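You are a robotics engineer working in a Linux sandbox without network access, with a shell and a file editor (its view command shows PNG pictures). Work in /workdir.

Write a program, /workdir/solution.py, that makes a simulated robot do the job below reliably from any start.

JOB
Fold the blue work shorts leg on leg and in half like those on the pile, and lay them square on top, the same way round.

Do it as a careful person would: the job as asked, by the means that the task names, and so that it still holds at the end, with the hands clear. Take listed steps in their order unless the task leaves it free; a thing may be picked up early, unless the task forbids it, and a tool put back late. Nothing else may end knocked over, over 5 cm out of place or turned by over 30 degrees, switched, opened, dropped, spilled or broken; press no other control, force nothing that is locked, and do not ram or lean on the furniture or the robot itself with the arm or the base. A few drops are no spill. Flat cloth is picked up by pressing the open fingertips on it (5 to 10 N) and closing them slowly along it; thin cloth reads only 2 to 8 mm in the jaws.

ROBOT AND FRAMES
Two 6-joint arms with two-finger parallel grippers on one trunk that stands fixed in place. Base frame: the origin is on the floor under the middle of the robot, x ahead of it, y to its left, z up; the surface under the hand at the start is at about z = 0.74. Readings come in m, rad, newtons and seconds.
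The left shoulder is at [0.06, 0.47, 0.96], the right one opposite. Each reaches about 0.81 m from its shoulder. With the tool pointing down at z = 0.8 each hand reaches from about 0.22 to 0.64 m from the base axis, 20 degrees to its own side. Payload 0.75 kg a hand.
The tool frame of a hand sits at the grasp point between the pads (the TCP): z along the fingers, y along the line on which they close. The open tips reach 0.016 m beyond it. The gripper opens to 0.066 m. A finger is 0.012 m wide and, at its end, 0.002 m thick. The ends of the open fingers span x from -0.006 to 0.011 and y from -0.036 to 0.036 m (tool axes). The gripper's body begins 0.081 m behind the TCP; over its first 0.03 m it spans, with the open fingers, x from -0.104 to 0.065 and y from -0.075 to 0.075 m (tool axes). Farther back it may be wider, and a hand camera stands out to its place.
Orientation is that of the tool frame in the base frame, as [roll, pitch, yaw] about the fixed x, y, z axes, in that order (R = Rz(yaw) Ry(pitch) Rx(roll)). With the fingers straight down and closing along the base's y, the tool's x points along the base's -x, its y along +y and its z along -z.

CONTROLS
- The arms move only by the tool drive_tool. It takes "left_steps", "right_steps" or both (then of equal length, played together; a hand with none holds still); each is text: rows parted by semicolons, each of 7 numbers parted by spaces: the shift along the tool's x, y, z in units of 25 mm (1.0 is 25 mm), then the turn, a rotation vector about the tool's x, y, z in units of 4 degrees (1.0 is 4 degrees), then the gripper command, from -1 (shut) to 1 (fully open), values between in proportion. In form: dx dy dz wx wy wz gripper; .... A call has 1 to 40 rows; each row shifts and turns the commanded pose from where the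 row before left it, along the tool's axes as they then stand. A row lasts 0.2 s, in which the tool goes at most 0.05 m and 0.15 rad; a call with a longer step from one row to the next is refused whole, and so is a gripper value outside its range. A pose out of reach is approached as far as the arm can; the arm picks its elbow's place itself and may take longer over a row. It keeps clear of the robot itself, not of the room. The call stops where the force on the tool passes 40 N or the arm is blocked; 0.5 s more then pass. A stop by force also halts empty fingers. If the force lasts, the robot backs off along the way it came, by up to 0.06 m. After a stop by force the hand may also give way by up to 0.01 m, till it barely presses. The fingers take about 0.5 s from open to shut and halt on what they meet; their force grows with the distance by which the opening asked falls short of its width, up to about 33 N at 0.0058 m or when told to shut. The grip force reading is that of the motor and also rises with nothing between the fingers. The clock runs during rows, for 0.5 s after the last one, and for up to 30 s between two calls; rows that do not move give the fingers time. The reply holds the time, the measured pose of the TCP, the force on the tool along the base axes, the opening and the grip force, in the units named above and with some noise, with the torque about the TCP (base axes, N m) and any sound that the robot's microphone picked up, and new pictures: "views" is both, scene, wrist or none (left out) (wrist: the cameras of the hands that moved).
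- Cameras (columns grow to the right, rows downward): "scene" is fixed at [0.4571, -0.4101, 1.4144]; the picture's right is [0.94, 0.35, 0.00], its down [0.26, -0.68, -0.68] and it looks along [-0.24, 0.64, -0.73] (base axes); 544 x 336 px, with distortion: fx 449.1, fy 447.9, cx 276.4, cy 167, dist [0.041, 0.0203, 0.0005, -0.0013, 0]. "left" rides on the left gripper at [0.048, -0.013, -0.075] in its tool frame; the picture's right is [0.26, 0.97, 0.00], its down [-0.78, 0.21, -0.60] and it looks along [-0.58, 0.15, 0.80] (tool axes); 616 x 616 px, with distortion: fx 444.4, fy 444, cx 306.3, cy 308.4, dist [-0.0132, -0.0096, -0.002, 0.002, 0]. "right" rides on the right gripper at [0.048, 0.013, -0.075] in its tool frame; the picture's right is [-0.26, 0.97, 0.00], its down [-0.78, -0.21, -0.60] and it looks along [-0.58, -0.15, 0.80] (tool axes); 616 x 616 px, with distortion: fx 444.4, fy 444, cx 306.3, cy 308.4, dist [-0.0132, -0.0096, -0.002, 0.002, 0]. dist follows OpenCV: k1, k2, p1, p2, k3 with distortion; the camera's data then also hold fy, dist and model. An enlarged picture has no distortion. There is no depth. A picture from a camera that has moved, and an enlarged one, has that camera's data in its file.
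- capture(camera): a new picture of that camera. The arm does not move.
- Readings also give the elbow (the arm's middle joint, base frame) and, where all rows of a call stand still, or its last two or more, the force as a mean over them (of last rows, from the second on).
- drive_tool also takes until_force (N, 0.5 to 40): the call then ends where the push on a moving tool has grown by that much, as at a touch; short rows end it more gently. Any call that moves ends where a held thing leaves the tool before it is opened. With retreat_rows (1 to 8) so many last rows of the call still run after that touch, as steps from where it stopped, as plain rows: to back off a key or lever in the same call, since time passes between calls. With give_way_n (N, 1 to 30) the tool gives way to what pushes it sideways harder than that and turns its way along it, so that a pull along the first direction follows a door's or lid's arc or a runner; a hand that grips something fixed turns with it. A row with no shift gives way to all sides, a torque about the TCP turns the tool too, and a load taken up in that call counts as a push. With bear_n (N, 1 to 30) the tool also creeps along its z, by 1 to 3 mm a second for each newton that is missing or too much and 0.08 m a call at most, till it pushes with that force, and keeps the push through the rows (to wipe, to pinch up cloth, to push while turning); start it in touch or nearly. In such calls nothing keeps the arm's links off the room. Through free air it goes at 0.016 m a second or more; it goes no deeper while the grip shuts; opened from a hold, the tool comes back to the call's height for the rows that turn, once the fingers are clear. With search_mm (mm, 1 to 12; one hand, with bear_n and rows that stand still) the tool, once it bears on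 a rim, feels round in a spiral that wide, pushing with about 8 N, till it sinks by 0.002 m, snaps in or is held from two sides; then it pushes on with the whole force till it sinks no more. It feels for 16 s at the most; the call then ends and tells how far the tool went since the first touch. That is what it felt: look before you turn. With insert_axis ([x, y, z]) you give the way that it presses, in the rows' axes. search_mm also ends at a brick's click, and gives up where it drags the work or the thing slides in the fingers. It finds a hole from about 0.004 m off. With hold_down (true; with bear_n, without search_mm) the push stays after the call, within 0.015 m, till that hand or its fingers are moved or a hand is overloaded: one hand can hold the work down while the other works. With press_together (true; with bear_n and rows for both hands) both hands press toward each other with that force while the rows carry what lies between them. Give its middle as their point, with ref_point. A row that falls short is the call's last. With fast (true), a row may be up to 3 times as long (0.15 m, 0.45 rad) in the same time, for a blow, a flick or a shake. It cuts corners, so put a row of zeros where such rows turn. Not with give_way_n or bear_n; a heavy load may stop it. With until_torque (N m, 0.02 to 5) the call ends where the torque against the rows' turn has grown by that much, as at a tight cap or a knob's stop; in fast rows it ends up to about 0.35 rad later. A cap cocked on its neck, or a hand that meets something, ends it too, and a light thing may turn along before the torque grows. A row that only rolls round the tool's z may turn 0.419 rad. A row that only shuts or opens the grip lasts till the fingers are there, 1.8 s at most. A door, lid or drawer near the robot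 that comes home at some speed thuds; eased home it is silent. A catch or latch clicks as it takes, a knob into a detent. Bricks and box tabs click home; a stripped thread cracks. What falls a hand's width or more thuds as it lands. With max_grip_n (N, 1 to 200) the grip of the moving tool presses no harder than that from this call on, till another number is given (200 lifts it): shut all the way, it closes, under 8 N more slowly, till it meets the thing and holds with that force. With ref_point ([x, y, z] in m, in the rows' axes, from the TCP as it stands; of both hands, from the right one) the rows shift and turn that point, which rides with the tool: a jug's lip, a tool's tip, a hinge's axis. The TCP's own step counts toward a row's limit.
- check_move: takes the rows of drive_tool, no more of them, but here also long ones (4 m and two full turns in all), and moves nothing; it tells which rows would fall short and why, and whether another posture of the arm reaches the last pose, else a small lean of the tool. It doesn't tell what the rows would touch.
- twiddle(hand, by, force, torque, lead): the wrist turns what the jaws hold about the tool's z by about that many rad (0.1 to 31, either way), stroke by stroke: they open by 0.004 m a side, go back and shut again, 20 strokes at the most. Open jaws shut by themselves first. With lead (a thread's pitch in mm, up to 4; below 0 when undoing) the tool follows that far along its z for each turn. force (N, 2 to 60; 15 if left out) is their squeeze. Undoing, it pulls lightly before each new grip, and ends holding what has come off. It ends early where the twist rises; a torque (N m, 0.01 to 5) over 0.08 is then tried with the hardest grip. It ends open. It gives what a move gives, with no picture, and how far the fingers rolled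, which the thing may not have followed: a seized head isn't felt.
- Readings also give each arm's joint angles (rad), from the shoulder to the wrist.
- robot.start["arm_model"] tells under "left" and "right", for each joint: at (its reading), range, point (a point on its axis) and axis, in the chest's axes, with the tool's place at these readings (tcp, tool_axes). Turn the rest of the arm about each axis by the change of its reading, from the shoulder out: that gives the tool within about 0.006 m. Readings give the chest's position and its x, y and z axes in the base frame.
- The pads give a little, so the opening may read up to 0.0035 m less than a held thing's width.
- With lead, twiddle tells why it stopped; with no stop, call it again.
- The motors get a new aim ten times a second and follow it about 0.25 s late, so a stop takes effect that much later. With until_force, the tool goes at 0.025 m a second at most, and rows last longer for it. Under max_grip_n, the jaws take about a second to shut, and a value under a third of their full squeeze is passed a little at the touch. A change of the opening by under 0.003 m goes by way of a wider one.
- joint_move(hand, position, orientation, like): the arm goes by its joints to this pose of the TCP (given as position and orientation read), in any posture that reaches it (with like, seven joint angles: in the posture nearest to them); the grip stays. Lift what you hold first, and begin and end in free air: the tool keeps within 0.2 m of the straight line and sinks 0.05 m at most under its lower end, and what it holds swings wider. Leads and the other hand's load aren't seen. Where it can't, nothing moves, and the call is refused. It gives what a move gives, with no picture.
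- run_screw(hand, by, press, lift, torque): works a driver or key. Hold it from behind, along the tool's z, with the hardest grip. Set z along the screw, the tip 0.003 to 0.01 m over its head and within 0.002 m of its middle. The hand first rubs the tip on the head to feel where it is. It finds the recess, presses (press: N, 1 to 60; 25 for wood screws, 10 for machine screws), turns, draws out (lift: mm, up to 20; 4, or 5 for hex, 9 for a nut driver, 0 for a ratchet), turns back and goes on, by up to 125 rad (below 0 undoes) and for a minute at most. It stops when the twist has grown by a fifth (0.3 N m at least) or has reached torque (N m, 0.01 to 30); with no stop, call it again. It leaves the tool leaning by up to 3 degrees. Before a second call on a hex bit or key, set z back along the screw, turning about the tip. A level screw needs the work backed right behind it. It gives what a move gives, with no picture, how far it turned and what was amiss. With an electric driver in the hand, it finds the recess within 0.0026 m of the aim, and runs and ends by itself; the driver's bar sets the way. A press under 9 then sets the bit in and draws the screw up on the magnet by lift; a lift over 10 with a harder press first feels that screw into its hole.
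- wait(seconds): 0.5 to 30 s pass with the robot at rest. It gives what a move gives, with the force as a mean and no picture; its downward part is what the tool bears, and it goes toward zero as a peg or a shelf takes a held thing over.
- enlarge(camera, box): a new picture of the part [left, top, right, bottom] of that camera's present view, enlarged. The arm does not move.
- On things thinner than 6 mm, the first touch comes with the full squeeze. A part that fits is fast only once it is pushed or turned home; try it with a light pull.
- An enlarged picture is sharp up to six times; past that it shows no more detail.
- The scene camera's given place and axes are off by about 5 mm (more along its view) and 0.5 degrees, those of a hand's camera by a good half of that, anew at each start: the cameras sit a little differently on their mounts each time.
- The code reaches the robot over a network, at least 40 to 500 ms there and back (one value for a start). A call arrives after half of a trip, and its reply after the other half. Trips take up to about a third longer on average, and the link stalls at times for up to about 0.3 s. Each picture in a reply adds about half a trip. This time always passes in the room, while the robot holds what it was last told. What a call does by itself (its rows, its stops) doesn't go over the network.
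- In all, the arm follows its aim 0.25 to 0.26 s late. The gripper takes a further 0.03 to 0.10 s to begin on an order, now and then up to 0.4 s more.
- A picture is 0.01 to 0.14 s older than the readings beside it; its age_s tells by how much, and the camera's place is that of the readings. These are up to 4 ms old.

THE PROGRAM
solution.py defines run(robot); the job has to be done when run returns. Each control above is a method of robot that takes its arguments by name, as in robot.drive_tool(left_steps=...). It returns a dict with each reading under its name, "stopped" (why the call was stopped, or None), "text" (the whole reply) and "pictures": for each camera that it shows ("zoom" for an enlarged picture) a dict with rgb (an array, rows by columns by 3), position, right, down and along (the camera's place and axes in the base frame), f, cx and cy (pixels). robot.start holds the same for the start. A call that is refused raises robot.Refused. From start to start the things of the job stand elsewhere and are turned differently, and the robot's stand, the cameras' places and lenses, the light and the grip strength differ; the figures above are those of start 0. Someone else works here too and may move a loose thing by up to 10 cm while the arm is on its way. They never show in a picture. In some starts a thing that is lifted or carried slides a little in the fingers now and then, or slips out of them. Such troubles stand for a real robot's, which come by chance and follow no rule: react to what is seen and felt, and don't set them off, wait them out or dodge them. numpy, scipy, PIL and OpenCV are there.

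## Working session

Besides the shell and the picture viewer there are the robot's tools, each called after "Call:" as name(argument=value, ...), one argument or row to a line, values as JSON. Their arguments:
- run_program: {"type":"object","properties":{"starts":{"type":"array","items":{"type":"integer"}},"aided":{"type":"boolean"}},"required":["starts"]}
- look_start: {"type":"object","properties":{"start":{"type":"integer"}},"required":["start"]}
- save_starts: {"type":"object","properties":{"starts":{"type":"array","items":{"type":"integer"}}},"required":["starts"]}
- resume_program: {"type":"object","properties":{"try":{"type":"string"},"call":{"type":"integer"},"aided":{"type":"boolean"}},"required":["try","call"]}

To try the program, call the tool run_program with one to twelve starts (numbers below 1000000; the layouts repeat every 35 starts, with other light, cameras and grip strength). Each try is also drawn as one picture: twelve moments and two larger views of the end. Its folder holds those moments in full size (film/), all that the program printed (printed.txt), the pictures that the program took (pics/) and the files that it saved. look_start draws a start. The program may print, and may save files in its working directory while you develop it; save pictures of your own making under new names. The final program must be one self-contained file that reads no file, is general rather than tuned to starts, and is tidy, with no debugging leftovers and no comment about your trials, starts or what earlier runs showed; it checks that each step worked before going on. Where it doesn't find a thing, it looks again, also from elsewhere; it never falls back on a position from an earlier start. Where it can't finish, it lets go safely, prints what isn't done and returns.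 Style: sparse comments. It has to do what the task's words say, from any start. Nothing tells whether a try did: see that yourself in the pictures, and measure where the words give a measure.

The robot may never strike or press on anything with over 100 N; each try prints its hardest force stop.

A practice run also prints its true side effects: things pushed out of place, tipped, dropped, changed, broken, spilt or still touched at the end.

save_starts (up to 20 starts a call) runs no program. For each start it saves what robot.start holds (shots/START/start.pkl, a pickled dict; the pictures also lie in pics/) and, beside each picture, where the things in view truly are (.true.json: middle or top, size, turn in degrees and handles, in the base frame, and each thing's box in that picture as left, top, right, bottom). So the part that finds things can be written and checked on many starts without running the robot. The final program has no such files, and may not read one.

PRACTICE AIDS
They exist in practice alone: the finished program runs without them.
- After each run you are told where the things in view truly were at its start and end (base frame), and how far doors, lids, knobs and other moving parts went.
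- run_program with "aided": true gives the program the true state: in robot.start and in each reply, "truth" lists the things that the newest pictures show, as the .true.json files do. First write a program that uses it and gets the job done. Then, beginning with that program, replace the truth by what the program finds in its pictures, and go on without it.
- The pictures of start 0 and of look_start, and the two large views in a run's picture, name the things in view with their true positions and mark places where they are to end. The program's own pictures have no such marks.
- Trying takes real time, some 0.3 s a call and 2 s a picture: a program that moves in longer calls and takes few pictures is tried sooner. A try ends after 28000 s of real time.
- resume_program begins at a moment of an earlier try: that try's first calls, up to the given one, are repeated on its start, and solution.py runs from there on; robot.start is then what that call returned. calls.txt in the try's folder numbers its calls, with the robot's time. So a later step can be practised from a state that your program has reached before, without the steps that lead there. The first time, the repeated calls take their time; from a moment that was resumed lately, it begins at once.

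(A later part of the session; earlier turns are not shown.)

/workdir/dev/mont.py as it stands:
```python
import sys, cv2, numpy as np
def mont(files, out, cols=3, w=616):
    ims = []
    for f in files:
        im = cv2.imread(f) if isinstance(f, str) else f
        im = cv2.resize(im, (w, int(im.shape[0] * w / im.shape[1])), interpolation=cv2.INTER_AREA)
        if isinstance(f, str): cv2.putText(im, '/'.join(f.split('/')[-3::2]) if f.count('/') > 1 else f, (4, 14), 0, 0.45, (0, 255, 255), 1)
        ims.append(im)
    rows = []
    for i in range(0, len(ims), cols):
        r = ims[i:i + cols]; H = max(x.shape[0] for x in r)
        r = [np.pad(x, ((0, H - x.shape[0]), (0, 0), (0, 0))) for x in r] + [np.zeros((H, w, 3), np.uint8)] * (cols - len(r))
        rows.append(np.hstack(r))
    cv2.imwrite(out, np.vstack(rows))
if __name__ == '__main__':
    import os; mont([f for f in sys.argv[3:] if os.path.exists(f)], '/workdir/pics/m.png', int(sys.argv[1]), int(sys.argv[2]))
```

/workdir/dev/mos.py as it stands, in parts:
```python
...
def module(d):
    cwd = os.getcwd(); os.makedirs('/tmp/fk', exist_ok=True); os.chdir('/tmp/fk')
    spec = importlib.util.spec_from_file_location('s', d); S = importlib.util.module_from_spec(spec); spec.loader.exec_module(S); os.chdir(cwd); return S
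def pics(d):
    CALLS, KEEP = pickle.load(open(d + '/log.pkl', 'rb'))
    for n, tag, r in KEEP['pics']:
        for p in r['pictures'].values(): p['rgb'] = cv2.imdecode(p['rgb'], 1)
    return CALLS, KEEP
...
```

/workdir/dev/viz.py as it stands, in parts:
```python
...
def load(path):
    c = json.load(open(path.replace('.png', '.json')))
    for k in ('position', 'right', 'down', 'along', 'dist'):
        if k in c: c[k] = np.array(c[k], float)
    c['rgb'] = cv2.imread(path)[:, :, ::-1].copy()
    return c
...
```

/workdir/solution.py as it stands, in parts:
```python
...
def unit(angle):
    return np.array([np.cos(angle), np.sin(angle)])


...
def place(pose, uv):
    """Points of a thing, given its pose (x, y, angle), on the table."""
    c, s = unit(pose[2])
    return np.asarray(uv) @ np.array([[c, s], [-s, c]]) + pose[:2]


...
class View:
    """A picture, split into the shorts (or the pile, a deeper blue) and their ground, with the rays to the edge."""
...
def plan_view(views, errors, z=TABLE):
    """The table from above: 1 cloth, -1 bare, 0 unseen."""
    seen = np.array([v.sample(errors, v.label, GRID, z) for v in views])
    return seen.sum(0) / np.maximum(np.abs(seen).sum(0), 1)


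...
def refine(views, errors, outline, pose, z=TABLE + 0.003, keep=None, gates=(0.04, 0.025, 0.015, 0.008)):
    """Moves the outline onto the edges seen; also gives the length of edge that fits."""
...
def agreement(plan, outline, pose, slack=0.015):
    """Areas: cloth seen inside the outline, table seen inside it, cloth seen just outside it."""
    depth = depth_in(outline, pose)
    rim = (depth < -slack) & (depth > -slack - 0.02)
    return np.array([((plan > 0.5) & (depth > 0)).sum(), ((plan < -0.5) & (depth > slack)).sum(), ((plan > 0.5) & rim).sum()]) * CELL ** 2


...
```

View /workdir/pics/a.png

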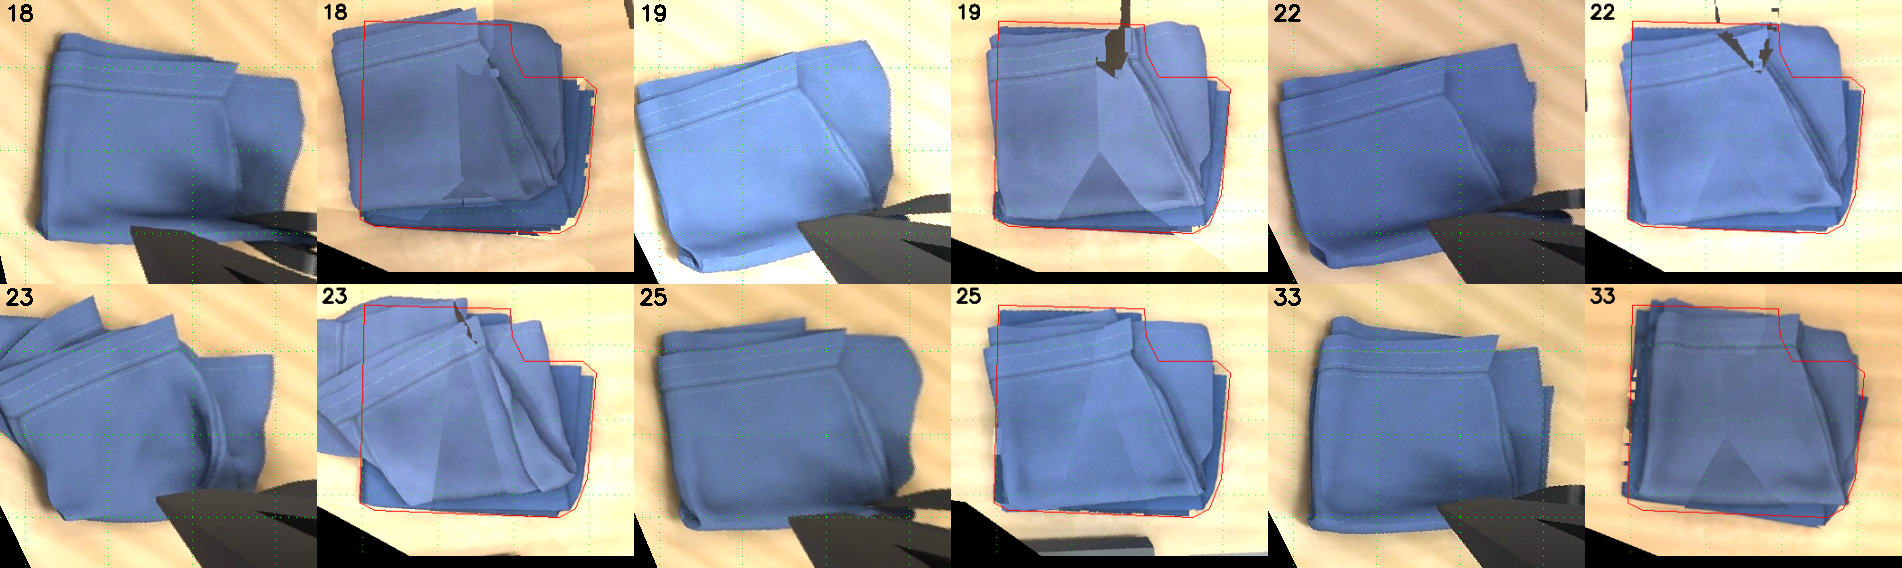

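View /workdir/pics/b.png

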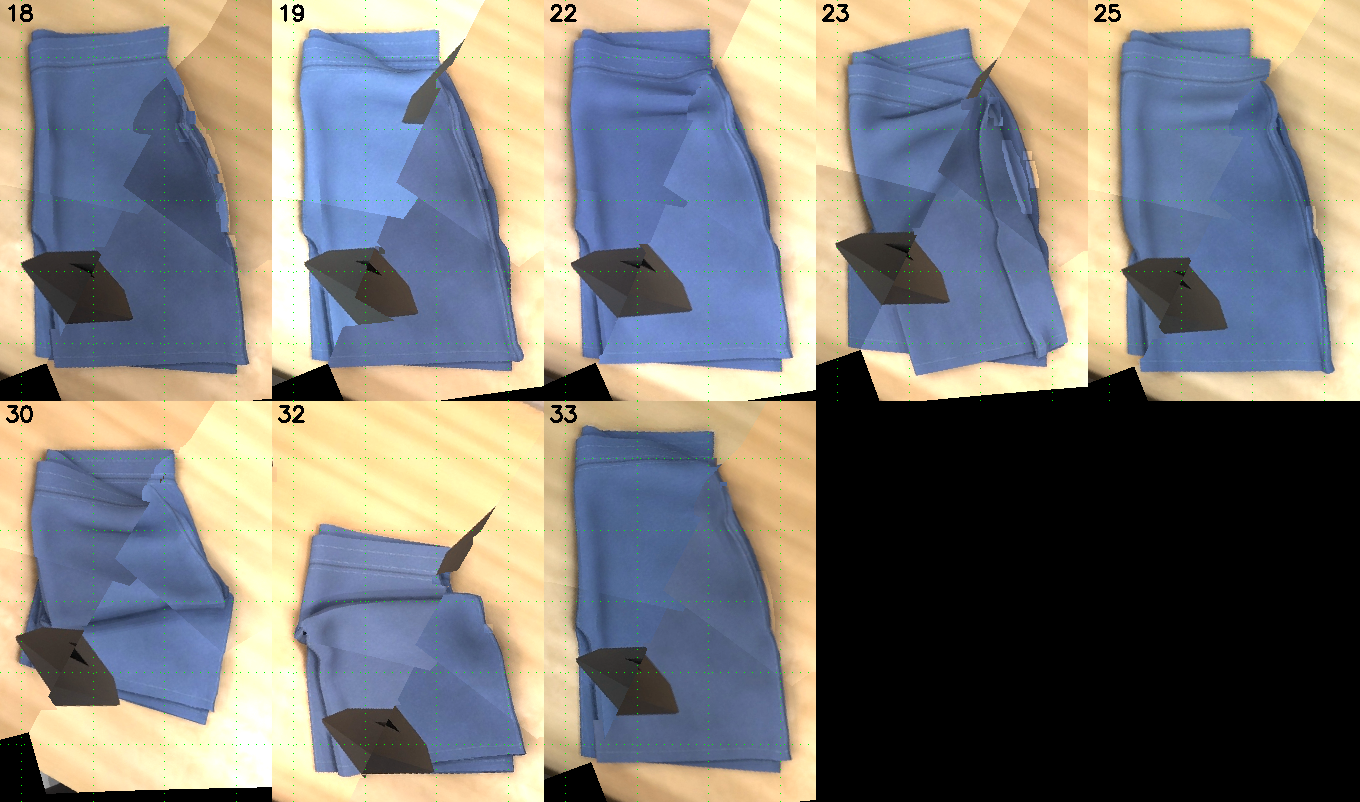

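```bash
cd /workdir; sed -n '/FORCED/,/LAY AT/p' runs/024_start23/log.txt | cut -c1-170; cat dev/raw.py; python3 - <<'E'
import pickle
C,K=pickle.load(open('/workdir/runs/024_start23/log.pkl','rb'))
print([(i,n,t,list(r['pictures'])) for i,(n,t,r) in enumerate(K['pics'])])
E
```

```text
FORCED shift right
#12 [29.8] let_go l p=[0.583 0.138 0.764] e=[-4.  1.  4.] tilt=10 F=[-10.5, 5.0, 0.7] w=0.0022
#13 [31.4] release l p=[0.584 0.138 0.764] e=[-3.  0.  4.] tilt=11 F=[-3.6, 2.7, 1.5] w=0.0502
#13 [31.4] release r p=[ 0.556 -0.299  0.821] e=[-4.  2.  1.] tilt=1 F=[-5.6, -1.9, 1.6] w=0.0504
#14 [32.7] release l p=[0.576 0.142 0.764] e=[-10.   5. -26.] tilt=8 F=[0.2, 0.4, -4.6] w=0.0502
#14 [32.7] release r p=[ 0.553 -0.301  0.833] e=[ -8.   0. -17.] tilt=2 F=[-3.8, -1.0, -3.3] w=0.0504
#15 [34.3] let_go l p=[0.582 0.141 0.915] e=[ -5.   3. -25.] tilt=17 F=[0.1, 0.6, -3.4] w=0.0502
#15 [34.3] let_go r p=[ 0.556 -0.301  0.917] e=[ -5.  -0. -23.] tilt=2 F=[-0.8, 0.0, -4.2] w=0.0504
#16 [37.0] outlook l p=[0.305 0.2   1.062] e=[-1.  1. -8.] tilt=13 F=[4.4, -5.2, 1.9] w=0.066
#16 [37.0] outlook r p=[ 0.306 -0.192  1.059] e=[ -0.  -1. -11.] tilt=14 F=[0.5, -0.1, -4.4] w=0.066
#17 [39.8] outlook l p=[0.429 0.178 1.034] e=[-2.  4.  4.] tilt=15 F=[-9.0, 6.2, -4.1] w=0.066
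#17 [39.8] outlook r p=[ 0.426 -0.121  1.034] e=[-5. -5.  4.] tilt=14 F=[-10.2, -8.0, -4.9] w=0.066
LOCATE 24 [ 0.456 -0.082 -0.012] 1.6 [2189.     61.      9.25]
GRIP right [ 0.566 -0.285  0.74 ] 0.234 skew 0 tilt 0 force 10
GRIP left [0.567 0.133 0.74 ] 0.071 skew 0 tilt 9 force 10
#18 [42.9] approach r p=[ 0.577 -0.306  0.862] e=[-4.  2.  2.] tilt=1 F=[-11.6, -3.6, -1.1] w=0.0542
#18 [42.9] approach l p=[0.578 0.152 0.865] e=[-5.  2.  4.] tilt=8 F=[-11.2, 6.6, -0.1] w=0.0462
APPROACH 0.0 0.0
#19 [44.6] approach r p=[ 0.581 -0.306  0.774] e=[1. 2. 9.] tilt=1 F=[3.1, 2.2, 2.8] w=0.0542
#19 [44.6] approach l p=[0.584 0.15  0.776] e=[-0. -0. 10.] tilt=9 F=[1.5, -0.5, 3.3] w=0.0462
#20 [46.4] pinch r p=[ 0.58  -0.308  0.739] e=[ 4.  2. 13.] tilt=2 F=[6.4, 1.4, 14.5] w=0.0542
#20 [46.4] pinch l p=[0.583 0.15  0.743] e=[ 4. -3. 19.] tilt=10 F=[5.2, -2.4, 15.3] w=0.0458
   pressed {'right': ([-0.0, 0.0, -1.0], 14.5), 'left': ([-0.0, -0.0, 2.0], 15.3)}
#21 [49.1] pinch r p=[ 0.57  -0.288  0.74 ] e=[ 7. -7. 10.] tilt=2 F=[11.5, -0.1, 12.4] w=0.0066
#21 [49.1] pinch l p=[0.572 0.131 0.744] e=[ 4.  3. 14.] tilt=10 F=[-5.8, 7.0, 7.3] w=0.0019
   closed {'right': ([2.0, -4.0, 0.0], 12.4, 0.0066), 'left': ([-1.0, 1.0, 2.0], 7.3, 0.0019)}
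#22 [50.5] pinch r p=[ 0.559 -0.289  0.744] e=[-10.  -5. -16.] tilt=2 F=[-2.2, -1.2, -2.3] w=0.0067
#22 [50.5] pinch l p=[0.565 0.134 0.746] e=[ -8.   4. -15.] tilt=7 F=[-3.4, 2.3, -1.8] w=0.0019
   lifted {'right': 0.0067, 'left': 0.0019}
#23 [53.2] shift r p=[ 0.641 -0.329  0.796] e=[-2.  1.  6.] tilt=6 F=[3.3, 1.3, 1.8] w=0.0067
#23 [53.2] shift l p=[0.624 0.089 0.767] e=[-2.  2.  7.] tilt=28 F=[-2.6, 2.8, 2.0] w=0.0019
#24 [54.5] release r p=[ 0.641 -0.33   0.795] e=[-2.  0.  5.] tilt=5 F=[1.0, 1.2, 2.2] w=0.0297
#25 [56.1] release r p=[ 0.633 -0.332  0.831] e=[-10.  -2. -29.] tilt=2 F=[-1.7, -0.4, -3.3] w=0.0297
#26 [59.3] take_hem r p=[ 0.307 -0.066  1.005] e=[-3. -6.  5.] tilt=5 F=[-5.4, -9.9, -4.2] w=0.0658
AFTER SHIFT [ 0.521 -0.127 -0.   ] 0.8 [0.281 0.19 ]
GRIP right [0.306 0.179 0.74 ] 0.069 skew 0 tilt 40 force 9
#27 [62.1] take_hem r p=[0.283 0.179 0.774] e=[-2. -6.  2.] tilt=39 F=[-5.4, -10.8, 2.9] w=0.0398
#28 [63.9] pinch r p=[0.287 0.19  0.748] e=[ 5. 11. 22.] tilt=41 F=[2.6, 3.1, 10.0] w=0.0397
   pressed {'right': ([2.0, 6.0, 1.0], 10.0)}
#29 [66.2] pinch r p=[0.305 0.193 0.749] e=[-3. 11. 21.] tilt=41 F=[-7.4, -12.9, 10.5] w=0.0017
   closed {'right': ([0.0, 6.0, 2.0], 10.5, 0.0017)}
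#30 [67.6] pinch r p=[0.305 0.187 0.749] e=[  0.   0. -18.] tilt=39 F=[7.4, 14.0, -3.0] w=0.0017
   lifted {'right': 0.0017}
#31 [74.1] fold l p=[0.533 0.24  1.022] e=[ -1.  -0. -22.] tilt=6 F=[0.5, -0.5, -4.8] w=0.0019
#31 [74.1] fold r p=[0.206 0.208 1.127] e=[-0. -2. -4.] tilt=60 F=[-3.1, -13.2, -4.9] w=0.0015
#32 [77.0] fold l p=[0.532 0.172 0.924] e=[-4.  5.  3.] tilt=8 F=[-4.2, 1.6, 0.5] w=0.0019
#32 [77.0] fold r p=[0.227 0.042 0.977] e=[ -1.   3. -13.] tilt=38 F=[4.9, 9.1, 0.8] w=0.0015
TOP [0.374 0.088 0.58 ] {'left': 0.0019, 'right': 0.0015}
#33 [80.3] fold l p=[0.55  0.023 0.833] e=[-6.  5.  3.] tilt=25 F=[-7.8, 7.6, 0.9] w=0.0019
#33 [80.3] fold r p=[ 0.305 -0.206  0.869] e=[0. 5. 7.] tilt=19 F=[1.6, 2.3, 2.7] w=0.0015
LATE [0.422 0.163 0.385]
#34 [83.2] fold l p=[0.606 0.003 0.763] e=[-3.  1.  6.] tilt=43 F=[-4.9, 5.3, 3.2] w=0.0019
#34 [83.2] fold r p=[ 0.331 -0.187  0.767] e=[2. 6. 9.] tilt=29 F=[1.5, 1.2, 3.1] w=0.0015
PLACED {'left': (array([ 0.11 , -0.218]), array([0.107, 0.217]), 0.0019), 'right': (array([-0.216, -0.29 ]), array([-0.215,  0.306]), 0.0015)}
#35 [84.5] release r p=[ 0.331 -0.187  0.766] e=[2. 6. 8.] tilt=29 F=[1.1, 2.2, 2.9] w=0.0502
#36 [86.1] release r p=[ 0.304 -0.201  0.82 ] e=[-5. -0. -8.] tilt=29 F=[-0.3, -0.7, -4.5] w=0.0502
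#37 [87.4] release l p=[ 0.606 -0.001  0.763] e=[-3. -2.  7.] tilt=44 F=[-0.9, 0.3, 2.9] w=0.03
#38 [89.1] release l p=[0.602 0.006 0.8  ] e=[ -7.   5. -27.] tilt=42 F=[4.0, -5.7, -4.0] w=0.0301
#39 [92.3] outlook l p=[0.373 0.221 1.057] e=[ -1.   2. -13.] tilt=14 F=[3.0, -2.5, -2.0] w=0.0661
#39 [92.3] outlook r p=[ 0.374 -0.171  1.073] e=[-0.  0.  3.] tilt=12 F=[-8.4, -9.8, -6.4] w=0.066
#40 [95.1] outlook l p=[0.492 0.199 1.033] e=[-8.  5.  3.] tilt=11 F=[-8.4, 4.7, -2.5] w=0.0661
#40 [95.1] outlook r p=[ 0.498 -0.095  1.037] e=[-1.  1.  7.] tilt=22 F=[1.9, 1.1, 3.8] w=0.066
LOCATE 13 [0.399 0.148 0.456] 1.22 [1008.75   25.25    0.  ]
#41 [98.8] look_down r p=[ 0.338 -0.517  1.105] e=[ 1. -1. -7.] tilt=12 F=[4.6, -0.8, 0.7] w=0.066
PILE [ 0.367 -0.584 -0.15 ] 1.06 0.072225 0.0
LAY AT [ 0.4  -0.08  0.5 ] pile [ 0.367 -0.584 -0.15 ]
"""python3 dev/raw.py RUN START SEL names cols width"""
import sys; sys.path.insert(0, '/workdir/dev')
from mos import *
run, starts, sel, names = sys.argv[1:5]; ims = []
for s in starts.split(','):
    C, K = pics(f'/workdir/runs/{run}_start{s}'); print(s, [(i, n, t) for i, (n, t, _) in enumerate(K['pics'])])
    for n, tag, r in eval("K['pics']" + sel):
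        for nm in names.split(','):
            if nm in r['pictures']:
                im = r['pictures'][nm]['rgb'][:, :, ::-1].copy(); cv2.putText(im, f'{s} #{n} {tag} {nm}', (5, 20), 0, 0.7, (0, 255, 255), 2); ims.append(im)
mont(ims, '/workdir/pics/m.png', int(sys.argv[5]), int(sys.argv[6]))
[(0, 1, 'outlook', ['right', 'left']), (1, 2, 'outlook', ['right', 'left']), (2, 3, 'outlook', ['right', 'left']), (3, 4, 'outlook', ['right', 'left']), (4, 5, 'approach', ['right', 'left']), (5, 16, 'outlook', ['right', 'left']), (6, 17, 'outlook', ['right', 'left']), (7, 18, 'approach', ['right', 'left']), (8, 26, 'take_hem', ['right']), (9, 32, 'fold', ['right', 'left']), (10, 33, 'fold', ['right', 'left']), (11, 39, 'outlook', ['right', 'left']), (12, 40, 'outlook', ['right', 'left']), (13, 41, 'look_down', ['right']), (14, 42, 'approach', ['right', 'left']), (15, 53, 'look_down', ['left']), (16, 54, 'look_down', ['left']), (17, 61, 'look_down', ['right']), (18, 62, 'look_down', ['right']), (19, 71, 'look_down', ['right']), (20, 72, 'look_down', ['right']), (21, 73, 'look_down', ['right'])]
```

```bash
cd /workdir; cat > dev/top.py <<'E'
import sys,glob,re,numpy as np
np.set_printoptions(precision=3,suppress=True,linewidth=200); R=[]
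for d in sorted(sum((glob.glob(f'/workdir/runs/{r}_start*') for r in sys.argv[1].split(',')),[])):
    t=open(d+'/log.txt').read(); g=lambda k:np.array(re.findall(k+r' \[(.*?)\]',t)[0].split(),float)
    try: r=np.r_[g('AFTER SHIFT'),g('TOP'),g('LATE'),g('LOCATE 13')]
    except IndexError: continue
    R.append(r); print(d[-11:].rjust(12),r[:3],r[3:6],r[6:9],r[9:], (r[6:9]-r[9:]))
R=np.array(R); print(np.median(R,0)); print(R.std(0))
E
python3 dev/top.py 020,024; python3 dev/raw.py 024 23,22 '[9:11]' left,right 4 480 >/dev/null; python3 dev/raw.py 024 23 '[9:11]' left,right 4 480 > /dev/null; cp pics/m.png pics/a.png;  python3 dev/raw.py 020 700,713 '[6:8]' left,right 4 480 > /dev/null; python3 -c "
import cv2,numpy as np; cv2.imwrite('pics/a.png',np.vstack([cv2.imread('pics/a.png'),cv2.imread('pics/m.png')]))"
```

```text
 20_start700 [ 0.528 -0.139  0.04 ] [0.4   0.157 0.447] [0.413 0.176 0.413] [0.404 0.167 0.444] [ 0.009  0.009 -0.031]
 20_start701 [ 0.519 -0.132  0.027] [0.423 0.174 0.43 ] [0.413 0.161 0.427] [0.411 0.156 0.448] [ 0.002  0.005 -0.021]
 20_start702 [ 0.518 -0.136  0.018] [0.43  0.202 0.479] [0.403 0.168 0.459] [0.405 0.167 0.451] [-0.002  0.001  0.008]
 20_start703 [ 0.518 -0.128 -0.013] [0.43 0.19 0.4 ] [0.42  0.177 0.397] [0.409 0.167 0.411] [ 0.011  0.01  -0.014]
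 20_start705 [ 0.513 -0.123 -0.036] [0.413 0.169 0.376] [0.414 0.167 0.408] [0.407 0.154 0.465] [ 0.007  0.013 -0.057]
 20_start708 [ 0.52  -0.13   0.002] [0.418 0.148 0.411] [0.426 0.161 0.368] [0.415 0.153 0.416] [ 0.011  0.008 -0.048]
 20_start712 [ 0.513 -0.133 -0.005] [0.425 0.177 0.313] [0.416 0.164 0.395] [0.408 0.161 0.422] [ 0.008  0.003 -0.027]
 20_start713 [ 0.526 -0.14   0.049] [0.402 0.161 0.457] [0.402 0.163 0.436] [0.398 0.153 0.486] [ 0.004  0.01  -0.05 ]
 20_start714 [ 0.526 -0.135  0.051] [0.403 0.173 0.387] [0.405 0.172 0.445] [0.403 0.167 0.441] [0.002 0.005 0.004]
 20_start715 [ 0.524 -0.135  0.037] [0.408 0.152 0.435] [0.414 0.161 0.414] [0.41  0.157 0.43 ] [ 0.004  0.004 -0.016]
 20_start716 [ 0.522 -0.133 -0.003] [0.427 0.192 0.381] [0.408 0.17  0.388] [0.399 0.159 0.407] [ 0.009  0.011 -0.019]
 20_start717 [ 0.51  -0.126 -0.034] [0.411 0.164 0.38 ] [0.42  0.173 0.367] [0.409 0.164 0.398] [ 0.011  0.009 -0.031]
 024_start18 [ 0.519 -0.135  0.022] [0.424 0.182 0.423] [0.409 0.166 0.406] [0.407 0.162 0.43 ] [ 0.002  0.004 -0.024]
 024_start19 [ 0.507 -0.125 -0.022] [0.436 0.201 0.279] [0.414 0.176 0.361] [0.404 0.169 0.398] [ 0.01   0.007 -0.037]
 024_start22 [ 0.51  -0.128 -0.041] [0.411 0.158 0.364] [0.417 0.164 0.366] [0.411 0.159 0.385] [ 0.006  0.005 -0.019]
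 024_start23 [ 0.521 -0.127 -0.   ] [0.374 0.088 0.58 ] [0.422 0.163 0.385] [0.399 0.148 0.456] [ 0.023  0.015 -0.071]
 024_start25 [ 0.525 -0.133  0.037] [0.385 0.134 0.506] [0.4   0.162 0.426] [0.405 0.164 0.433] [-0.005 -0.002 -0.007]
 024_start30 [ 0.514 -0.129 -0.015] [0.433 0.186 0.331] [0.425 0.177 0.376] [0.422 0.173 0.398] [ 0.003  0.004 -0.022]
 024_start32 [ 0.525 -0.134  0.023] [0.397 0.175 0.37 ] [0.397 0.173 0.435] [0.395 0.165 0.442] [ 0.002  0.008 -0.007]
 024_start33 [ 0.526 -0.137  0.048] [0.434 0.192 0.445] [0.409 0.16  0.415] [0.403 0.158 0.432] [ 0.006  0.002 -0.017]
[ 0.52  -0.133  0.01   0.415  0.173  0.405  0.413  0.167  0.407  0.406  0.162  0.431]
[0.006 0.005 0.029 0.017 0.026 0.067 0.008 0.006 0.028 0.006 0.006 0.025]
```

View /workdir/pics/a.png

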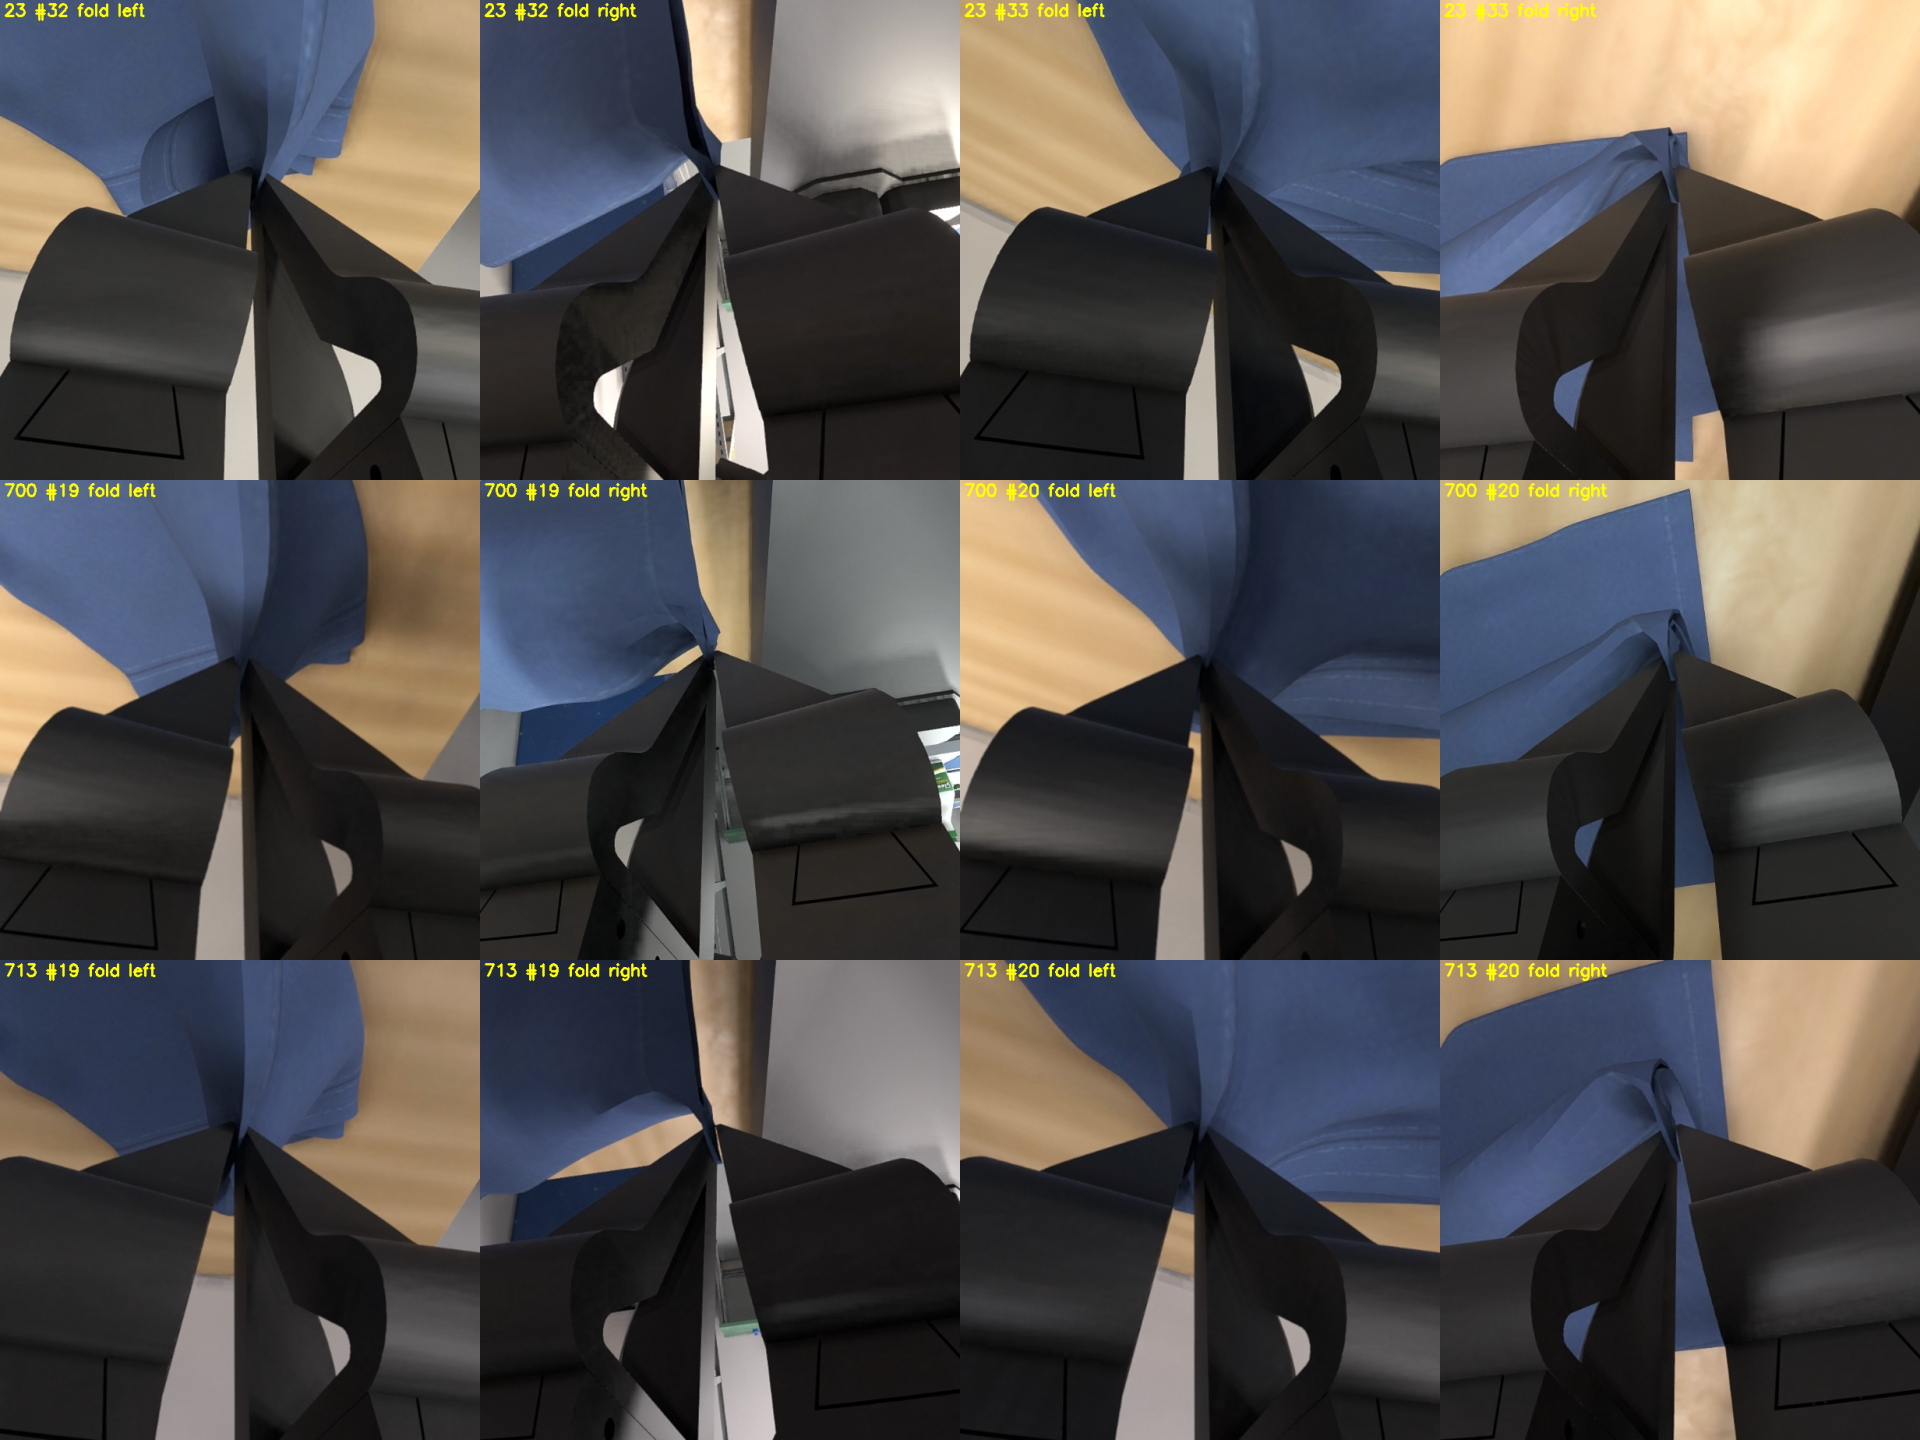

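```bash
cd /workdir; cat > /tmp/t6.py <<'E'
import sys; sys.path.insert(0,'/workdir/dev')
from mos import *
S=module('/workdir/solution.py'); np.set_printoptions(precision=3,suppress=True,linewidth=200); ims=[]
for d in sorted(glob.glob('/workdir/runs/020_start*')+glob.glob('/workdir/runs/024_start*')):
    C,K=pics(d)
    if 'target' not in K: continue
    E=K['errors']; t=K['target']; pile=np.r_[t[:2]-S.place([0,0,t[2]],K['on']),t[2]]
    r=[r for _,tag,r in K['pics'] if tag=='look_down' and 'left' in r['pictures']][1]; v=[S.View('left',r,K['shades']['left'],True)]
    plan=S.plan_view(v,E,0.76); ims.append(r['pictures']['left']['rgb'][:,:,::-1].copy())
    moved=[round(S.agreement(plan,S.PILE,pile+np.r_[0.06*S.unit(a),0],0.025)[1]*1e4) for a in np.arange(0,6.2,np.pi/4)]
    # late fit from the fixed guess
    idx=[i for i,(_,tag,_) in enumerate(K['pics']) if tag=='fold']; a,b=K['pics'][idx[-2]][2],K['pics'][idx[-1]][2]
    vs=[S.View('left',a,K['shades']['left'])]+[S.View(h,b,K['shades'][h]) for h in S.HANDS]
    f=lambda vs:S.refine(vs,E,S.STRIP,np.array([0.415,0.17,0.4]),keep=lambda uv:uv[:,1]<-0.06,gates=(0.04,0.025,0.015,0.008))
    st=K['looks']['strip'][0]
    print(d[-8:],S.agreement(plan,S.PILE,pile,0.025)[:2]*1e4,moved,f(vs)[0]-st,f(vs)[1],f(vs[1:])[0]-st,f(vs[1:])[1])
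mont(ims[:12],'/workdir/pics/m.png',6,320)
E
python3 /tmp/t6.py
```

```text
start700 [578.5   0. ] [46, 26, 39, 48, 71, 53, 64, 72] [ 0.009  0.009 -0.031] 0.58 [ 0.006  0.01  -0.018] 0.44
start701 [657.5   0. ] [53, 24, 38, 62, 87, 79, 80, 81] [ 0.002  0.005 -0.022] 0.54 [ 0.002  0.005 -0.022] 0.54
start702 [666.25   0.  ] [67, 28, 36, 62, 82, 76, 86, 94] [-0.003  0.001  0.008] 0.5 [-0.004  0.002  0.014] 0.42
start703 [551.25   0.  ] [82, 31, 29, 35, 72, 76, 109, 126] [ 0.011  0.01  -0.014] 0.48 [ 0.011  0.01  -0.014] 0.48
start705 [634.   0.] [62, 25, 51, 64, 89, 80, 82, 91] [ 0.007  0.012 -0.056] 0.42 [ 0.008  0.012 -0.056] 0.36
start708 [651.   0.] [58, 15, 35, 46, 94, 98, 85, 96] [ 0.012  0.009 -0.048] 0.58 [ 0.012  0.009 -0.048] 0.5
start712 [666.5   0. ] [47, 7, 34, 54, 93, 88, 74, 70] [ 0.008  0.003 -0.026] 0.54 [ 0.006  0.003 -0.019] 0.48
start713 [681.5   0. ] [73, 18, 39, 48, 85, 74, 91, 97] [ 0.004  0.01  -0.05 ] 0.58 [ 0.005  0.011 -0.051] 0.54
start714 [651.   0.] [62, 28, 41, 61, 82, 62, 65, 71] [0.002 0.005 0.004] 0.7000000000000001 [0.003 0.006 0.003] 0.62
start715 [644.   0.] [88, 31, 24, 29, 82, 94, 96, 119] [ 0.003  0.004 -0.015] 0.64 [ 0.003  0.004 -0.014] 0.6
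start716 [629.   0.] [64, 20, 29, 60, 94, 80, 96, 98] [ 0.009  0.012 -0.02 ] 0.46 [ 0.007  0.012 -0.011] 0.44
start717 [634.25   0.  ] [66, 20, 35, 52, 91, 88, 99, 102] [ 0.011  0.01  -0.03 ] 0.58 [ 0.012  0.01  -0.035] 0.5
_start18 [671.5   0. ] [65, 36, 42, 51, 72, 58, 65, 75] [ 0.002  0.004 -0.023] 0.54 [ 0.001  0.004 -0.019] 0.48
_start19 [632.75   0.  ] [53, 29, 42, 66, 88, 84, 76, 75] [ 0.01   0.007 -0.034] 0.44 [ 0.009  0.006 -0.027] 0.4
_start22 [671.25   0.  ] [76, 25, 35, 60, 93, 96, 99, 109] [ 0.006  0.005 -0.02 ] 0.64 [ 0.008  0.006 -0.026] 0.54
_start23 [664.25   0.  ] [67, 32, 34, 66, 90, 89, 88, 93] [ 0.023  0.015 -0.071] 0.6 [ 0.027  0.015 -0.08 ] 0.46
_start25 [668.25   0.  ] [70, 40, 54, 52, 81, 82, 85, 99] [-0.005 -0.002 -0.006] 0.52 [0.005 0.006 0.016] 0.44
_start33 [652.75   0.  ] [64, 14, 31, 36, 74, 78, 88, 96] [ 0.007  0.002 -0.018] 0.52 [ 0.007  0.002 -0.017] 0.52
```

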